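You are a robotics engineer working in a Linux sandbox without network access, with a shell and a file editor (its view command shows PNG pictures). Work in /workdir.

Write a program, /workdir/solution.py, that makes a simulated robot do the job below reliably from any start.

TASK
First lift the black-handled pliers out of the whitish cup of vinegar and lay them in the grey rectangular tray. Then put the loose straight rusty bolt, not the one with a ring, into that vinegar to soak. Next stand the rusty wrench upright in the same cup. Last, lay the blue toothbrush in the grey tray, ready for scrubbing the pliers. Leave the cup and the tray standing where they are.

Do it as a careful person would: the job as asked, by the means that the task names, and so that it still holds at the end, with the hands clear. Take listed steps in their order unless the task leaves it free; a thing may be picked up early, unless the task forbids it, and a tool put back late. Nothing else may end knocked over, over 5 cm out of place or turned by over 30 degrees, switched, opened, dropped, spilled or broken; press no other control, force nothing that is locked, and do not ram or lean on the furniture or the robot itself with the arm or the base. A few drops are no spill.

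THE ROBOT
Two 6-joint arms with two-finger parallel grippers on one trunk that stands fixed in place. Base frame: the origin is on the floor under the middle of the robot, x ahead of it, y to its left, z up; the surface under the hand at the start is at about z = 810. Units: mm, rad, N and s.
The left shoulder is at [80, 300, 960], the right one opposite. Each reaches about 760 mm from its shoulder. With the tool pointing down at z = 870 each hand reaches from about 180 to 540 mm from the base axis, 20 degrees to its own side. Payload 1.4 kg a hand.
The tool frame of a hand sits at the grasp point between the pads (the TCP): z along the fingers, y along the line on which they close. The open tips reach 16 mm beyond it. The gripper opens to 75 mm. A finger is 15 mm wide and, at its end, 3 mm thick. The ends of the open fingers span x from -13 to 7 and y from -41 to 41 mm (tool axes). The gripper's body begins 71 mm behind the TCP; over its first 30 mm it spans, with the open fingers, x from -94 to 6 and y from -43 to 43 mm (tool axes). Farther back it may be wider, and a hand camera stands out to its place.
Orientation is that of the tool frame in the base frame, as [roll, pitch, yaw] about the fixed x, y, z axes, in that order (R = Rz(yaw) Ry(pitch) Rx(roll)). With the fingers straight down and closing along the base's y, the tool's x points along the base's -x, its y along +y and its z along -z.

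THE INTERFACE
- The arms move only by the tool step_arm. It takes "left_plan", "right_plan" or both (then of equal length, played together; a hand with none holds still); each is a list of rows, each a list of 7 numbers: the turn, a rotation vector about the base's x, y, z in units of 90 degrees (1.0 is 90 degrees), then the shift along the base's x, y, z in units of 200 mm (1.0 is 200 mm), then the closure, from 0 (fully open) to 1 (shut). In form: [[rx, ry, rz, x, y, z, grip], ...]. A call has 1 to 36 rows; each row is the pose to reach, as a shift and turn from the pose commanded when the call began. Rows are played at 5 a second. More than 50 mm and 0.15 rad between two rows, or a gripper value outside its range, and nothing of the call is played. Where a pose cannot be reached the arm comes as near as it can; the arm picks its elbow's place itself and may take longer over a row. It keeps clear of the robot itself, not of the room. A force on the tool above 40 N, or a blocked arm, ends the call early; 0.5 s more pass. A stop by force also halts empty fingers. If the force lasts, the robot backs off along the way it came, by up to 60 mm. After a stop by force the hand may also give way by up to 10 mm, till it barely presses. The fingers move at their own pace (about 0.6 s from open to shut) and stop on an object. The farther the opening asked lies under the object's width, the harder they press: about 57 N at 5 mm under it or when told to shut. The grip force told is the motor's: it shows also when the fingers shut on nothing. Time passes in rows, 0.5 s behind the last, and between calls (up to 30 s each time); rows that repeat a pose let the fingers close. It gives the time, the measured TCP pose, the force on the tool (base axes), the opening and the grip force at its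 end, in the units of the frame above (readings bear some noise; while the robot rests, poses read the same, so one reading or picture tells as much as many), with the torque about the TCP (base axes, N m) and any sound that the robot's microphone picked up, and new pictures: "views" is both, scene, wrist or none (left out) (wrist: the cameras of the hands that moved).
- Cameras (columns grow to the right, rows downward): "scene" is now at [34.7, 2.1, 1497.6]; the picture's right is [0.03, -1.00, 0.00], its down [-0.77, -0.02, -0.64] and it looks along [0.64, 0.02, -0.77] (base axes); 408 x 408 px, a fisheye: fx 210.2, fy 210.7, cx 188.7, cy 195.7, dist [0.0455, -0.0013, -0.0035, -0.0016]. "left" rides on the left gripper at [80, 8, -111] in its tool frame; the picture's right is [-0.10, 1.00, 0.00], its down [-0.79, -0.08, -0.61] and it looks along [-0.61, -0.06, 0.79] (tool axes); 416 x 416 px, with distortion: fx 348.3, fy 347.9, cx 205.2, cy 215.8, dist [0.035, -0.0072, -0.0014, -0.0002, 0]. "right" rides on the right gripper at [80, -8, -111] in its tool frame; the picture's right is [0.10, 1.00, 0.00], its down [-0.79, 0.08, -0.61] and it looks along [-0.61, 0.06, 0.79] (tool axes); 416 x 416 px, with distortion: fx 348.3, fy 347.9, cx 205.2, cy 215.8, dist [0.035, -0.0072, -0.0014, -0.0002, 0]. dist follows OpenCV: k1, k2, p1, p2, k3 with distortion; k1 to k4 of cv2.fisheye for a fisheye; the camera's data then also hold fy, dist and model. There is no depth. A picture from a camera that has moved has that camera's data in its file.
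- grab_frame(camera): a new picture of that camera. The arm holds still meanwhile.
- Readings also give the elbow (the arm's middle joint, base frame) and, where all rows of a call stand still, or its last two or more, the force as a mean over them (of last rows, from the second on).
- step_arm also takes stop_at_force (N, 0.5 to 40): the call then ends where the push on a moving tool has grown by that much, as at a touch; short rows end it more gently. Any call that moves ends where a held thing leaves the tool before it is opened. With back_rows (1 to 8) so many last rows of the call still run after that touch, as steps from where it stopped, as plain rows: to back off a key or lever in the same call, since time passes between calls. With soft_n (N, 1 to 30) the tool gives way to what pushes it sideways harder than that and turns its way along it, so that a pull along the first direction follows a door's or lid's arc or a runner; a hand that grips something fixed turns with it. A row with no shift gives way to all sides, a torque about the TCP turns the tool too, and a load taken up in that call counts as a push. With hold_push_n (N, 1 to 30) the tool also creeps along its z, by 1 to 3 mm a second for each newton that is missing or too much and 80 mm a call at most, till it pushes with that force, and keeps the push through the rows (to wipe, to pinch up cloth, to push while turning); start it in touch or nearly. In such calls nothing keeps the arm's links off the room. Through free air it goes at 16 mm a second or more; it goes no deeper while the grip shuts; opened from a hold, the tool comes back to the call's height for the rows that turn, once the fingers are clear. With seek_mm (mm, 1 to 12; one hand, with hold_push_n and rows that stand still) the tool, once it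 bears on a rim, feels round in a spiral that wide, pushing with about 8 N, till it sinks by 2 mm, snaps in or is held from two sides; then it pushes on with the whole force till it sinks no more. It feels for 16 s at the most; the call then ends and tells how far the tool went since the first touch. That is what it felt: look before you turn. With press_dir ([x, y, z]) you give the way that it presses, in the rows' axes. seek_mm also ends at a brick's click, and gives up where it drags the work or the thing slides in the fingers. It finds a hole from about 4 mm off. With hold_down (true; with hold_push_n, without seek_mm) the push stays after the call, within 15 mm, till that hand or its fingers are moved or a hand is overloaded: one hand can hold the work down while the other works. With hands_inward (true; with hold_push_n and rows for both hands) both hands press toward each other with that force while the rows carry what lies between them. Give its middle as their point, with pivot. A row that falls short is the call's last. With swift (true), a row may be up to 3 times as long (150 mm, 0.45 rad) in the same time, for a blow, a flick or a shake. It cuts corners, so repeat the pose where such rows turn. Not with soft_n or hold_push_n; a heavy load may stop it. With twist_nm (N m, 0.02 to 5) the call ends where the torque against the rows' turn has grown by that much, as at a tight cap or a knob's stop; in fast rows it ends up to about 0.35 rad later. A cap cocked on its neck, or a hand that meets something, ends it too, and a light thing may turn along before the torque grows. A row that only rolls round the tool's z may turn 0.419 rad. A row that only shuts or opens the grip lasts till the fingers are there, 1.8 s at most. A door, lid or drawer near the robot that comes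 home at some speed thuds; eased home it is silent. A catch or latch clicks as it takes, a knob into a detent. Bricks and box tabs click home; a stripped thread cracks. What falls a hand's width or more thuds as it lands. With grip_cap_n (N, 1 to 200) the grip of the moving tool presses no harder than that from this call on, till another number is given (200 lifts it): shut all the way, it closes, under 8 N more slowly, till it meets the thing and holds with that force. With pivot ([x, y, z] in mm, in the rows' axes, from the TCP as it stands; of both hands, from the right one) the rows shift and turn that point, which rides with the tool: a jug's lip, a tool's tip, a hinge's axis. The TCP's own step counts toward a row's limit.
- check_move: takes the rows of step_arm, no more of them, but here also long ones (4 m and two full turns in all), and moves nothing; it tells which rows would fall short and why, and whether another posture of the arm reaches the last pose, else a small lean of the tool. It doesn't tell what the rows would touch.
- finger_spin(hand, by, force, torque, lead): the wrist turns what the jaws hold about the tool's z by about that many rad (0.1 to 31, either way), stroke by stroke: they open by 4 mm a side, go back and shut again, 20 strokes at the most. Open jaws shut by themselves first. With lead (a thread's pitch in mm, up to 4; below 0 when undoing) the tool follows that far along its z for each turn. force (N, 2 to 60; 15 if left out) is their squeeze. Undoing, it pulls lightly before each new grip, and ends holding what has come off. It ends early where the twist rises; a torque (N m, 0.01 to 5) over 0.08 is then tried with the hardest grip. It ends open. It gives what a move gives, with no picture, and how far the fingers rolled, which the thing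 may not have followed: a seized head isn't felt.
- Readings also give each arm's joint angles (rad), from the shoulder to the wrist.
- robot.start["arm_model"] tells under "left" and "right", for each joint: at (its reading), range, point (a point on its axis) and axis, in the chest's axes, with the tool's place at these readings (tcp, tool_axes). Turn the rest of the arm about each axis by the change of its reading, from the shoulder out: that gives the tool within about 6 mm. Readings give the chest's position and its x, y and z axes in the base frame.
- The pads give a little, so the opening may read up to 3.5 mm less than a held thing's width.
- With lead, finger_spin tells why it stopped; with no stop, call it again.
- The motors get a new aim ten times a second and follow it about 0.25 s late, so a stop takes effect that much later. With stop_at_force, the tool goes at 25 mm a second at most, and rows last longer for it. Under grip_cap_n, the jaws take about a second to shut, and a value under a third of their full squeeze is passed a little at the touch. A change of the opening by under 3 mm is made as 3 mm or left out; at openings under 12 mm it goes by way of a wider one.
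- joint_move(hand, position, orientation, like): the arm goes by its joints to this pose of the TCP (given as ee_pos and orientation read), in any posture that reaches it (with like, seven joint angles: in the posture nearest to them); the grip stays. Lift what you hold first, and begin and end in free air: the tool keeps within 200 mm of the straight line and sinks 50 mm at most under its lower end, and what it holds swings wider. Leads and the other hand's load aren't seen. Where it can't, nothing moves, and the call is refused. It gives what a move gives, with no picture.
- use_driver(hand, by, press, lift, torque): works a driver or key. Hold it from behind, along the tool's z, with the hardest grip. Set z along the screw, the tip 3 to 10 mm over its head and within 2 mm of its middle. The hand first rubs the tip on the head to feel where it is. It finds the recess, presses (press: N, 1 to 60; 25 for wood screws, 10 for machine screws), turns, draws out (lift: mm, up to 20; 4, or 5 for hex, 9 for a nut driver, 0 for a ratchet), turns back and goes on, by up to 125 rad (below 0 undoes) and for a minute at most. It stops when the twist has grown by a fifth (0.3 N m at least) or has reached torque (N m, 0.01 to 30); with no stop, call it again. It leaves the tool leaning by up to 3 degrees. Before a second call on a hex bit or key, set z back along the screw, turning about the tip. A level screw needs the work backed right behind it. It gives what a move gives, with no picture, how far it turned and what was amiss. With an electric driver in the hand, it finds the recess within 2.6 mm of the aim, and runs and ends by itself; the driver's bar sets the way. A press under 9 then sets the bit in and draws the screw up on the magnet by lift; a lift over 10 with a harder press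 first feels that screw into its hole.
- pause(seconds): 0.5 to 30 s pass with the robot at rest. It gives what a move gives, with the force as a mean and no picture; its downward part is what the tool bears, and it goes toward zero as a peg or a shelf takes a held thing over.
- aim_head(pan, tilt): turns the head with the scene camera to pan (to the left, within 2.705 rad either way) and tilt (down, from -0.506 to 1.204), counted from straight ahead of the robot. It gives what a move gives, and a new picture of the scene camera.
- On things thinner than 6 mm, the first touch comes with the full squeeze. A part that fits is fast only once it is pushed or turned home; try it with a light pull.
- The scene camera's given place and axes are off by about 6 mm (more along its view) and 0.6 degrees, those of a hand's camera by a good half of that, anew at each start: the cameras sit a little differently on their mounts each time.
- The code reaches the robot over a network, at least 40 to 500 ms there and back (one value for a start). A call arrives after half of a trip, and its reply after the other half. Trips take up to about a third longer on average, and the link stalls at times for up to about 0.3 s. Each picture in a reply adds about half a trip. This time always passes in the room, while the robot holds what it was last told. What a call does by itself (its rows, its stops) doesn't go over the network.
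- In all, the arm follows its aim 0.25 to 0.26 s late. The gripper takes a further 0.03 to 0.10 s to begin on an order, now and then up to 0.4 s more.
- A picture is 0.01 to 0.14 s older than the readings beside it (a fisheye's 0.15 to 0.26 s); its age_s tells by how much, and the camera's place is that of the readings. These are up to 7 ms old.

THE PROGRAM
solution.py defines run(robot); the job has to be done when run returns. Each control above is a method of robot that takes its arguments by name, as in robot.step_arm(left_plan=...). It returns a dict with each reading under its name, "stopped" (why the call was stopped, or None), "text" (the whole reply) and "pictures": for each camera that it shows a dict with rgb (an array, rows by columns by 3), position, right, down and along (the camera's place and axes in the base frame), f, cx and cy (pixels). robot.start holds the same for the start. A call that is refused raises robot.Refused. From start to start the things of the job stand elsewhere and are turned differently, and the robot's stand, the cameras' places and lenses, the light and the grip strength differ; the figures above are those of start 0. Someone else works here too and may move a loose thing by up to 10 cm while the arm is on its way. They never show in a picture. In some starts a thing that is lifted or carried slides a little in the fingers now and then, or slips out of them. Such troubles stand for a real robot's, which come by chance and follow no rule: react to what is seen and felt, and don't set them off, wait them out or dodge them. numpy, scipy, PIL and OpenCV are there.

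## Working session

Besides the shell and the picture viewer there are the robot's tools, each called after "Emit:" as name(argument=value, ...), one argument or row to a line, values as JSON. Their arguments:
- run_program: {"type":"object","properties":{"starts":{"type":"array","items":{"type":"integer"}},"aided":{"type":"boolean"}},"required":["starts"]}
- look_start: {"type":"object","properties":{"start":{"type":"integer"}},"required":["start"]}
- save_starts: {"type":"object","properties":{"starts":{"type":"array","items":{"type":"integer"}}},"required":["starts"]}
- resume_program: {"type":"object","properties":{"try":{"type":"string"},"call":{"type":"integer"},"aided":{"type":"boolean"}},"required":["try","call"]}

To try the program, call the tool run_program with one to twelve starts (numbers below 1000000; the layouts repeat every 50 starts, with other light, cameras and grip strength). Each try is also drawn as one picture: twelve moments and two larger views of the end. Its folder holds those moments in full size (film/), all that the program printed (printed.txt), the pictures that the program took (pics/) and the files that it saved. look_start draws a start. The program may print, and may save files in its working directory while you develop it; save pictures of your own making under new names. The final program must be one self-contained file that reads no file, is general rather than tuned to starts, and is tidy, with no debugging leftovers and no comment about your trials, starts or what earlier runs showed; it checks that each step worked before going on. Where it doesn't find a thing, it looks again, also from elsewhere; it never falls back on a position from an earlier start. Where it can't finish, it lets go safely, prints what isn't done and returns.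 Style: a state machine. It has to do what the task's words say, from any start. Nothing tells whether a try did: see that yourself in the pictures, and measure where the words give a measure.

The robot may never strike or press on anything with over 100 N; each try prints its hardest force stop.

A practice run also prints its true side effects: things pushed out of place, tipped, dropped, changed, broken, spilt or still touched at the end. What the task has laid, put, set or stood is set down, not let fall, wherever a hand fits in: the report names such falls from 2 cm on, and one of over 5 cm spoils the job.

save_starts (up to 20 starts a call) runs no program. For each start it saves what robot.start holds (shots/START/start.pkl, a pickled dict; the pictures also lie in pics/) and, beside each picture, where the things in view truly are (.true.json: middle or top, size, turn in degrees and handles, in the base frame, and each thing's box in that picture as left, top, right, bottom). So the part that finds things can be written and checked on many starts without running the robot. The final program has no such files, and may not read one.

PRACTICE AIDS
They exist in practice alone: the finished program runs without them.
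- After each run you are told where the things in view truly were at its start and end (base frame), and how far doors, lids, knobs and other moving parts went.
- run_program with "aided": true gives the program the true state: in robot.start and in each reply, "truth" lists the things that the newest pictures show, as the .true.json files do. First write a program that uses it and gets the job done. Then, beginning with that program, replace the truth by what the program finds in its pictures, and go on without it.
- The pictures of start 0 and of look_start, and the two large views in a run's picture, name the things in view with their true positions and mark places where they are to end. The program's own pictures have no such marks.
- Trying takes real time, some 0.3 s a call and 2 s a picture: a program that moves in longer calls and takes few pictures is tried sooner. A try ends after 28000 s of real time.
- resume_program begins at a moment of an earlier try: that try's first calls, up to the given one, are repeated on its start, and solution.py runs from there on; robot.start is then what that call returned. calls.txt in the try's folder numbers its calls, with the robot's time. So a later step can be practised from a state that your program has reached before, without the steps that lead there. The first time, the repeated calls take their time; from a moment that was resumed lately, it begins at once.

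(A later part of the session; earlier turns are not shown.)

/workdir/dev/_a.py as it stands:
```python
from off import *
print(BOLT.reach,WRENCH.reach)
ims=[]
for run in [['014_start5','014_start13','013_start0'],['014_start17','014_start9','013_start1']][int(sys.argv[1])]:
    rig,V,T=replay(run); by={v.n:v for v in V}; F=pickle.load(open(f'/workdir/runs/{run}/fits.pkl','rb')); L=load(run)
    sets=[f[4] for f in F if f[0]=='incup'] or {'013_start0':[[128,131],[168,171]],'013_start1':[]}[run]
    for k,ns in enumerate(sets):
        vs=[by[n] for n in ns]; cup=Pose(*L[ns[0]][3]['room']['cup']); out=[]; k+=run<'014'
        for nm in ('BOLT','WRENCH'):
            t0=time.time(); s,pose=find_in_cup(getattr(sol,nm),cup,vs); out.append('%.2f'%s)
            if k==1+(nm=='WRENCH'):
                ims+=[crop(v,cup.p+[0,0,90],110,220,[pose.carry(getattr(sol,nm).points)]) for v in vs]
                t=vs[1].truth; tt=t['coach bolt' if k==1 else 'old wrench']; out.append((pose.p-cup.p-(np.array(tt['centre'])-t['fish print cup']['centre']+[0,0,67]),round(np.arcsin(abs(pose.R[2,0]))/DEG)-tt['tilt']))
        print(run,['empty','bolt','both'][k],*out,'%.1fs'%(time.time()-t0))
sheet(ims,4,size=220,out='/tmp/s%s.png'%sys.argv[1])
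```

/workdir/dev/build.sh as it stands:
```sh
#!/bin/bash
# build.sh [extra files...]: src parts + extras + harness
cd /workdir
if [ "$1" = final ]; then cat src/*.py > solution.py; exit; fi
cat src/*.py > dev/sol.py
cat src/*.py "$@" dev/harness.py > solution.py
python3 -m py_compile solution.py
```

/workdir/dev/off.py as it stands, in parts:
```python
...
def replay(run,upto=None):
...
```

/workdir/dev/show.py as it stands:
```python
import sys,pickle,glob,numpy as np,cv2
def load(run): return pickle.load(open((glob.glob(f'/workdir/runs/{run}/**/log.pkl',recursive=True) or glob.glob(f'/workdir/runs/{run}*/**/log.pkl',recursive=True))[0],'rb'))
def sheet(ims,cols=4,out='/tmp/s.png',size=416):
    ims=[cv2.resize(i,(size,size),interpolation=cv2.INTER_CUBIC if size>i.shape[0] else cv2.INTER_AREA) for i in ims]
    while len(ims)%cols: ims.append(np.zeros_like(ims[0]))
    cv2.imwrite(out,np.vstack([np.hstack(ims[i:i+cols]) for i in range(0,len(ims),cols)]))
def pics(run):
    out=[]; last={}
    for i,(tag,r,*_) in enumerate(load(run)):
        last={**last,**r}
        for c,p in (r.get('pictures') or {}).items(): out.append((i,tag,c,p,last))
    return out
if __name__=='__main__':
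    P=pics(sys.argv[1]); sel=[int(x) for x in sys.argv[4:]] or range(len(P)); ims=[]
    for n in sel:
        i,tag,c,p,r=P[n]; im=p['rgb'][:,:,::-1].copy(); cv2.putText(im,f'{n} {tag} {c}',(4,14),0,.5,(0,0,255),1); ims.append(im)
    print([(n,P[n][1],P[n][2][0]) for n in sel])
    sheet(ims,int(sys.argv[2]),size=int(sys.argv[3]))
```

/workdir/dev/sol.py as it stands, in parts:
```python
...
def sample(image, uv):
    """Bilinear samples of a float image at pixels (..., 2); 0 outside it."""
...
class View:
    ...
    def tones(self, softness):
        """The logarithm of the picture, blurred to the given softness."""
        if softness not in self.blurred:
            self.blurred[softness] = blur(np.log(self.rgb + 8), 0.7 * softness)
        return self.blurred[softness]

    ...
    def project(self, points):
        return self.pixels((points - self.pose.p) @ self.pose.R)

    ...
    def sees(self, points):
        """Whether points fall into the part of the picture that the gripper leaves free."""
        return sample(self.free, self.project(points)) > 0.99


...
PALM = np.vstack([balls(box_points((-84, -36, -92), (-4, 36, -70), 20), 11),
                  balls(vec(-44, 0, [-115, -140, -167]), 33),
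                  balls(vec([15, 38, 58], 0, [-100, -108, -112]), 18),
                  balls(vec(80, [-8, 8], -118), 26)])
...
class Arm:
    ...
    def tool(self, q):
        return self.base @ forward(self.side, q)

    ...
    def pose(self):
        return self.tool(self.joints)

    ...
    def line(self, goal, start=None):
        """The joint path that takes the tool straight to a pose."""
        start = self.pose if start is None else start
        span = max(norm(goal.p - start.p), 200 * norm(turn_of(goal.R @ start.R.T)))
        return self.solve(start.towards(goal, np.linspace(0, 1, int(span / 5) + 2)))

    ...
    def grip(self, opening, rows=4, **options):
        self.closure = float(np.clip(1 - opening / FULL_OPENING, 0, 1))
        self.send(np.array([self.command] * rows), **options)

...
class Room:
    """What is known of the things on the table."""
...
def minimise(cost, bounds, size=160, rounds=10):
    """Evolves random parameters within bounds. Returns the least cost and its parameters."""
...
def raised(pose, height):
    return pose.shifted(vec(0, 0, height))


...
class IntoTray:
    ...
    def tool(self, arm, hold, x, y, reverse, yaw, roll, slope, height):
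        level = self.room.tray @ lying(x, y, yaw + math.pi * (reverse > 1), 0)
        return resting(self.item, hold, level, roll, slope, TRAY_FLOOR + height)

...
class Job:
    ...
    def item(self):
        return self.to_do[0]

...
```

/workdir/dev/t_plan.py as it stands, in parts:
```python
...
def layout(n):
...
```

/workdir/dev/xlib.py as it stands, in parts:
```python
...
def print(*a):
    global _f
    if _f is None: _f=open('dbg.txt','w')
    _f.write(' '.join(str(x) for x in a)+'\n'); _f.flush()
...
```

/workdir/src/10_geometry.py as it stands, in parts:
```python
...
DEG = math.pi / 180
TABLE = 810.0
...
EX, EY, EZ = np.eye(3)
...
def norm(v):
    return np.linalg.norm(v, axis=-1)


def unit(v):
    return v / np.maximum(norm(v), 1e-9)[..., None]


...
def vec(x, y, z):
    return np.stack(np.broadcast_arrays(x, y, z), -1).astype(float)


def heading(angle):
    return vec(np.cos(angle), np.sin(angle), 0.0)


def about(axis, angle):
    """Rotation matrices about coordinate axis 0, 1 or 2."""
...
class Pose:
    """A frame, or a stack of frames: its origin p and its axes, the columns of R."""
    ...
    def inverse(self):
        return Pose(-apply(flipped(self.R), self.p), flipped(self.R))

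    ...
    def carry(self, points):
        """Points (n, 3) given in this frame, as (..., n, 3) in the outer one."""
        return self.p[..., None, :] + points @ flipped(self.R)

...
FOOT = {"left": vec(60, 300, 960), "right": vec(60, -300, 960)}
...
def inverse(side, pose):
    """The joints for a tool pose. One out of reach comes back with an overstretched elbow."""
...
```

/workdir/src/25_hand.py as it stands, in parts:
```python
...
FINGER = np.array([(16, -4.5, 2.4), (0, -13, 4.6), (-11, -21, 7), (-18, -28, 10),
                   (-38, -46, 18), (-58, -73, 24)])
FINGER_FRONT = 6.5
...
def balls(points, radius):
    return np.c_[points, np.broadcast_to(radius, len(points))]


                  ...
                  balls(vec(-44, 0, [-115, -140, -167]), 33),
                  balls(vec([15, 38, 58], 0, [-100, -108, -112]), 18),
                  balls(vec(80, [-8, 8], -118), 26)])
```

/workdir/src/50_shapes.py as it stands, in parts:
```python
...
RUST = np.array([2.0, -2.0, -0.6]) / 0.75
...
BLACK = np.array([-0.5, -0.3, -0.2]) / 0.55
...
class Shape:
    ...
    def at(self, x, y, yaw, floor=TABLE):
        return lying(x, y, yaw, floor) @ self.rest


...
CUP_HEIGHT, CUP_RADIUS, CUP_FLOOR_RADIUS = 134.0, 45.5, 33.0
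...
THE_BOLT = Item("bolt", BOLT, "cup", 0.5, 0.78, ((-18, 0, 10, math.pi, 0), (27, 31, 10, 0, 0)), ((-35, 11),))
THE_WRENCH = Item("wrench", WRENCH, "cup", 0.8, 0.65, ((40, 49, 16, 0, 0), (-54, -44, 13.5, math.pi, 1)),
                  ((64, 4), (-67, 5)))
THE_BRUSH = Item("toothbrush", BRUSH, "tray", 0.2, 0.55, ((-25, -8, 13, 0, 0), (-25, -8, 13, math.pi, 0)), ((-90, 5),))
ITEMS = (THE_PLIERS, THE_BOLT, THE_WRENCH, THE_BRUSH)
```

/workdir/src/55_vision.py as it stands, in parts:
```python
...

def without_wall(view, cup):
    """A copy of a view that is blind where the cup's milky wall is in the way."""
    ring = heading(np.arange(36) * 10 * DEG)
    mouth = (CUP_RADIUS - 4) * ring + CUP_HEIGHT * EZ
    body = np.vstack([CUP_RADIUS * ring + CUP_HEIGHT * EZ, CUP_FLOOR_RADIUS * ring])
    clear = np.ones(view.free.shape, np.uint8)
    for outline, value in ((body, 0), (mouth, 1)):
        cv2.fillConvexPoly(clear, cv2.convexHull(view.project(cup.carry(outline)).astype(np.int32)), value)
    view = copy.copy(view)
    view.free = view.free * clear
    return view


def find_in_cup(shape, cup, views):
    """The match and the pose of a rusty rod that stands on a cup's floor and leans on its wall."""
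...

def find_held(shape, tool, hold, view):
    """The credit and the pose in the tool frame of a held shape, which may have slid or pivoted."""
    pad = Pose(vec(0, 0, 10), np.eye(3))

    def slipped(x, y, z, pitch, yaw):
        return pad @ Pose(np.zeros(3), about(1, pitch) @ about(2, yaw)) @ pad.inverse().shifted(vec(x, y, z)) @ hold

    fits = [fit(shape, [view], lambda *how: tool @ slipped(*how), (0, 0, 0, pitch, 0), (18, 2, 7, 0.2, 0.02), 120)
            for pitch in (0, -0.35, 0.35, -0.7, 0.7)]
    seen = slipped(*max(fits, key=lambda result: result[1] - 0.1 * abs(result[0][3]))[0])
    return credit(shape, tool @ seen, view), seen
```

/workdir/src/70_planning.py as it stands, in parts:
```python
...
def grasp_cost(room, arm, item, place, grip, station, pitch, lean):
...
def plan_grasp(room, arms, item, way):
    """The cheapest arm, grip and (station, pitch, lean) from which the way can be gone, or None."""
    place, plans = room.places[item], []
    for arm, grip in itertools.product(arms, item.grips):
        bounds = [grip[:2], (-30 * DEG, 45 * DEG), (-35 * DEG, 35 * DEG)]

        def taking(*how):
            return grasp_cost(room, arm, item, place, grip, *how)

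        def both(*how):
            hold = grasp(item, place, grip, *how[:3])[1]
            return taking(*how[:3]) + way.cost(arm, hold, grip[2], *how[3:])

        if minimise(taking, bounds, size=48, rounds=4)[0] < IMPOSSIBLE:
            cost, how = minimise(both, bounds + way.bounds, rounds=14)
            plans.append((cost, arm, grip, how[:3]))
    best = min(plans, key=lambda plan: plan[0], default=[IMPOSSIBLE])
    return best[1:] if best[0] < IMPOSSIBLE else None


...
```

View /tmp/s.png

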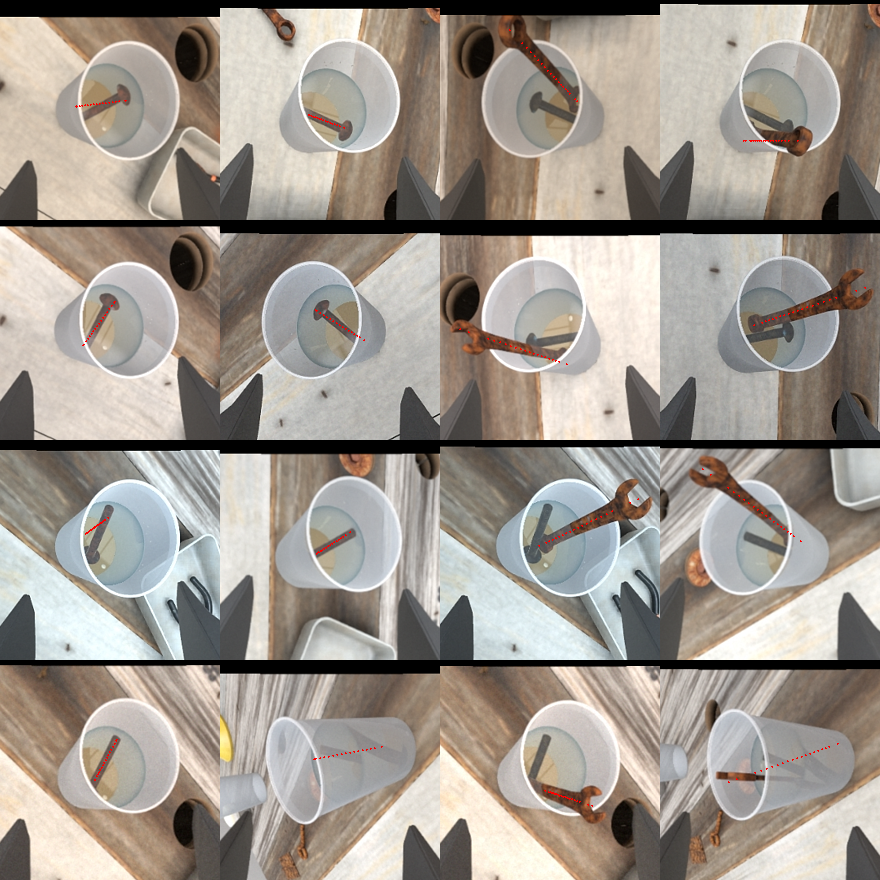

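```bash
cd /workdir && python3 - <<'EOF'
p='/workdir/src/55_vision.py'; s=open(p).read()
a=s.index('def without_wall'); b=s.index('def find_held')
s=s[:a]+'''def find_in_cup(item, cup, views):
    """The match and the pose of the bolt or the wrench, leaning in a cup.

    The bolt shows through the mouth as a dark bar, the wrench as a rusty one above the vinegar.
    """
    colour, width, height, shown = ((2 * BLACK, 8, 68, (8, 70)) if item is THE_BOLT else
                                    (RUST, 11, CUP_HEIGHT - 6, (100, 150)))

    def axis(x, y, azimuth, out):
        foot = cup.p + vec(x, y, 0) * np.minimum(1, 30 / np.hypot(x, y + 1e-6))[..., None]
        return raised(Pose(foot, np.eye(3)), 6).p, unit(cup.p + out[..., None] * heading(azimuth) + height * EZ - foot)

    def cost(*parameters):
        foot, up = (part[:, None] for part in axis(*parameters))
        points = foot + up * np.linspace(*shown, 12)[:, None]
        total, count = 0, 4
        for view in views:
            ray = points - view.pose.p
            below_rim = np.maximum(TABLE + CUP_HEIGHT - points[..., 2:], 0)
            seen = view.sees(points) * (norm((points + ray * below_rim / ray[..., 2:] - cup.p)[..., :2]) < CUP_RADIUS - 5)
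            seen |= view.sees(points) & (below_rim[..., 0] == 0)
            beside = width * unit(np.cross(ray, up))
            left, middle, right = (sample(view.tones(1.5), view.project(points + k * beside)) @ colour for k in (-1, 0, 1))
            total, count = total + (np.tanh(middle - np.maximum(left, right)) * seen).sum(-1), count + seen.sum(-1)
        return -total / count

    least, best = minimise(cost, [(-30, 30), (-30, 30), (-math.pi, math.pi), (20, 44)], size=600)
    foot, up = axis(*best[:, None])
    R = about(2, np.arctan2(up[0, 1], up[0, 0])) @ about(1, -np.arcsin(up[0, 2]))
    return -least, Pose(foot[0] + item.shape.points[:, 0].max() * up[0], R)


'''+s[b:]
open(p,'w').write(s)
EOF
dev/build.sh; cd dev; sed -i "s/find_in_cup(getattr(sol,nm),cup,vs)/find_in_cup(getattr(sol,'THE_'+nm),cup,vs)/; /^print(BOLT/d" _a.py
(OMP_NUM_THREADS=1 python3 _a.py 0 & OMP_NUM_THREADS=1 python3 _a.py 1; wait); python3 -c "
import cv2,numpy as np
cv2.imwrite('/tmp/s.png',np.vstack([cv2.imread('/tmp/s0.png'),cv2.imread('/tmp/s1.png')[:220]]))"
```

```text
014_start17 empty 0.37 0.36 0.1s
014_start17 bolt 0.71 (array([17.2,  5.2,  6.3]), 8) 0.27 0.1s
014_start17 both 0.73 0.77 (array([ 8. ,  3.1, -4. ]), -10) 0.1s
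014_start9 empty 0.39 0.26 0.1s
014_start5 empty 0.42 0.38 0.1s
014_start5 bolt 0.69 (array([0.1, 6.7, 5.3]), -38) 0.31 0.1s
014_start5 both 0.72 0.79 (array([-0.7,  6.5, -3.2]), -6) 0.1s
014_start13 empty 0.41 0.22 0.1s
014_start13 bolt 0.72 (array([3.7, 0.2, 7.4]), -82) 0.34 0.1s
014_start13 both 0.70 0.83 (array([-13.3,  -0.1,  -6.9]), -6) 0.1s
013_start0 bolt 0.68 (array([5.4, 3. , 2.3]), 10) 0.30 0.1s
013_start0 both 0.69 0.82 (array([-5.6,  2.1, -7.4]), -6) 0.1s
```

```bash
cd /workdir/dev && cat > _a.py <<'EOF'
from off import *
ims=[]
for run,n in (('013_start0',160),('013_start0',120),('012_start0',46)):
    rig,V,T=replay(run); v=[v for v in V if v.n==n][0]; o='left' if v.name=='right' else 'right'; tool=v.tools[o]
    s=2.2; x,z=np.meshgrid(np.arange(-110,125,1/s),np.arange(-240,30,1/s)); ysign=np.sign((v.pose.p-tool.p)@tool.R[:,1])
    P=tool.carry(vec(x,0,z).reshape(-1,3)).reshape(x.shape+(3,))
    im=np.clip(sample(v.rgb,v.project(P))[:,:,::-1]*1.5,0,255).astype(np.uint8).copy()
    print(o,(tool.inverse()@v.pose).p)
    for b in PALM[(np.abs(PALM[:,1])<10)]: cv2.circle(im,(int((b[0]+110)*s),int((b[2]+240)*s)),int(b[3]*s),(0,0,255),1)
    for g in range(-100,125,20): cv2.putText(im,str(g),(int((g+110)*s)-8,10),0,.3,(255,0,0),1); cv2.line(im,(int((g+110)*s),12),(int((g+110)*s),900),(200,200,0),1)
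    for g in range(-220,30,20): cv2.putText(im,str(g),(0,int((g+240)*s)),0,.3,(255,0,0),1); cv2.line(im,(20,int((g+240)*s)),(900,int((g+240)*s)),(200,200,0),1)
    ims.append(im)
cv2.imwrite('/tmp/s.png',np.hstack(ims))
EOF
OMP_NUM_THREADS=1 python3 _a.py
```

```text
left [-157.8 -319.7  -60.2]
right [-145.7  316.6  -24.4]
left [ -71.  -289.7 -150.9]
```

View /tmp/s.png

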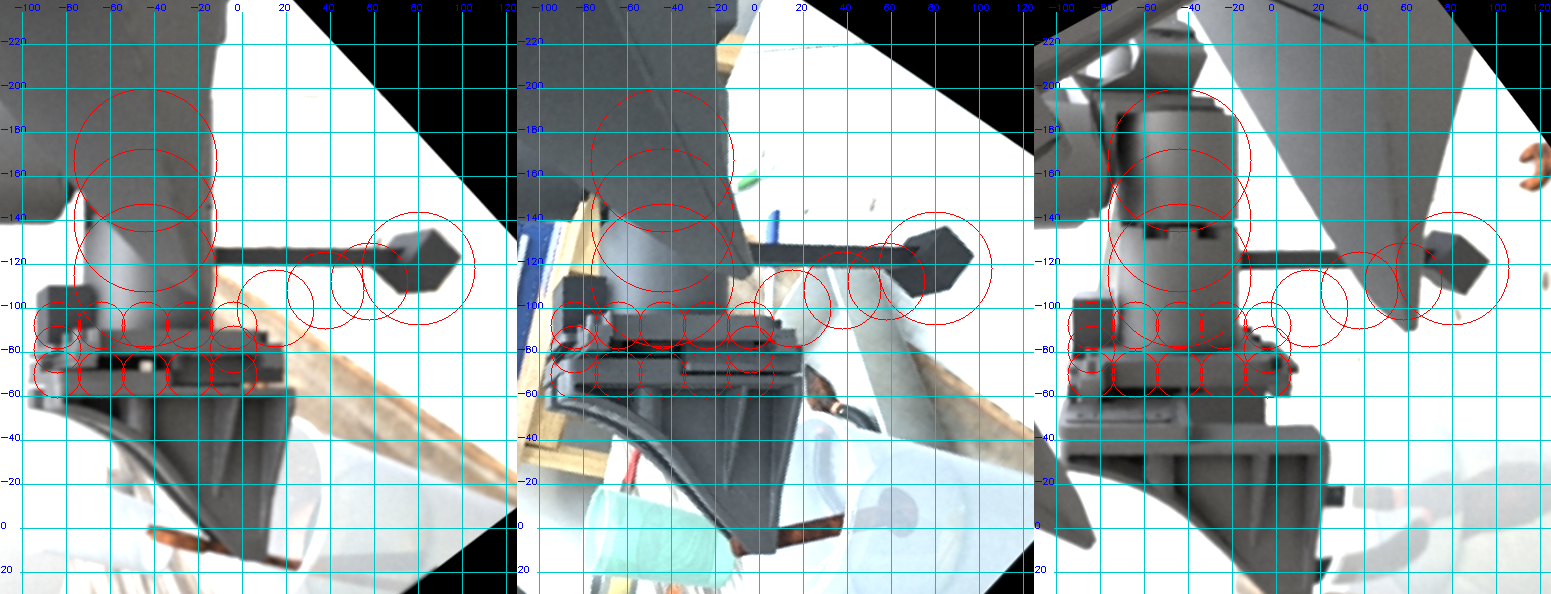

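```bash
cd /workdir && python3 - <<'EOF'
p='/workdir/src/25_hand.py'; s=open(p).read()
s=s.replace("(-38, -46, 18), (-58, -73, 24)])","(-38, -47, 18), (-49, -68, 21), (-58, -92, 24)])")
s=s.replace('''                  balls(vec([15, 38, 58], 0, [-100, -108, -112]), 18),
                  balls(vec(80, [-8, 8], -118), 26)])''','''                  balls(vec([5, 25, 45, 62], 0, -123), 9),
                  balls(vec(83, [-10, 10], -122), 17)])''')
open(p,'w').write(s)
p='/workdir/src/70_planning.py'; s=open(p).read()
s=s.replace("bounds = [grip[:2], (-30 * DEG, 45 * DEG), (-35 * DEG, 35 * DEG)]","bounds = [grip[:2], (-30 * DEG, 52 * DEG), (-45 * DEG, 45 * DEG)]")
open(p,'w').write(s)
EOF
dev/build.sh; cd dev; cat > _a.py <<'EOF'
from t_plan import *
rig,room=layout(0); room=Room(); arm=rig.arms['right']
for it in (THE_BOLT,THE_WRENCH,THE_BRUSH):
    print(it.name)
    for r in (600,630,660,690,720):
        row=[]
        for yaw in range(0,181,20):
            pl=it.shape.at(60+r,-300,yaw*DEG); best=(1e9,)
            for g in it.grips:
                c,h=minimise(lambda *how:grasp_cost(room,arm,it,pl,g,*how),[g[:2], (-30 * DEG, 52 * DEG), (-45 * DEG, 45 * DEG)],size=64,rounds=6)
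                if c<best[0]: best=(c,h)
            row.append('%3d,%-3d'%(best[1][1]/DEG,abs(best[1][2])/DEG) if best[0]<1000 else '   -   ')
        print(r,*row)
EOF
OMP_NUM_THREADS=1 python3 _a.py; cat > _a.py <<'EOF'
from t_plan import *
import collections
for it in ITEMS[1:]:
    d=[min(norm((room.places[it].p-f)[:2]) for f in FOOT.values()) for rig,room in map(layout,range(35)) if it in room.places]
    print(it.name,np.sort(d).astype(int)[-12:])
EOF
python3 _a.py
```

```text
bolt
600  38,0    39,0    44,0   -16,10   -4,21   -2,20  -22,5    34,6    32,3    32,0  
630  45,0    46,0    47,6   -17,17   -4,27   -2,26  -23,13   41,8    40,3    39,0  
660  50,0    52,3    48,16  -18,25   -2,34   18,34  -22,21   45,14   46,6    46,0  
690    -       -       -    -15,34    0,41   19,42  -15,31   46,25   49,15   52,2  
720    -       -       -    -13,44     -       -    -12,40   46,38   50,34     -   
wrench
600  40,0    41,0    46,0   -14,7    -1,19   -1,20  -12,8    47,0    42,0    41,0  
630  46,0    47,0      -    -12,15   -2,26   -2,26  -12,14     -     49,0    47,0  
660    -       -       -     -8,23   -3,32     -    -12,22     -       -       -   
690    -       -       -     -7,30     -       -       -       -       -       -   
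720    -       -       -       -       -       -       -       -       -       -   
toothbrush
600  26,0    28,0    34,0   -23,5    -2,20   -2,21  -23,7    40,0    35,0    34,0  
630  33,0    35,0    43,0   -19,14   -2,26   -2,27  -25,15   47,1    42,0    40,0  
660  40,0    42,0    47,4   -20,21   -3,33   -3,34  -21,24   48,11   48,1    47,0  
690  46,0    48,0    48,13  -15,31   -4,40   -4,41  -16,34     -     52,9    52,11 
720  52,0    52,9      -    -10,41     -       -    -13,45     -       -       -   
bolt [448 453 454 459 460 476 476 485 527 568 586 611]
wrench [420 421 438 439 457 462 475 481 483 488 497 524]
toothbrush [447 452 452 454 454 460 460 473 489 489 501 596]
```

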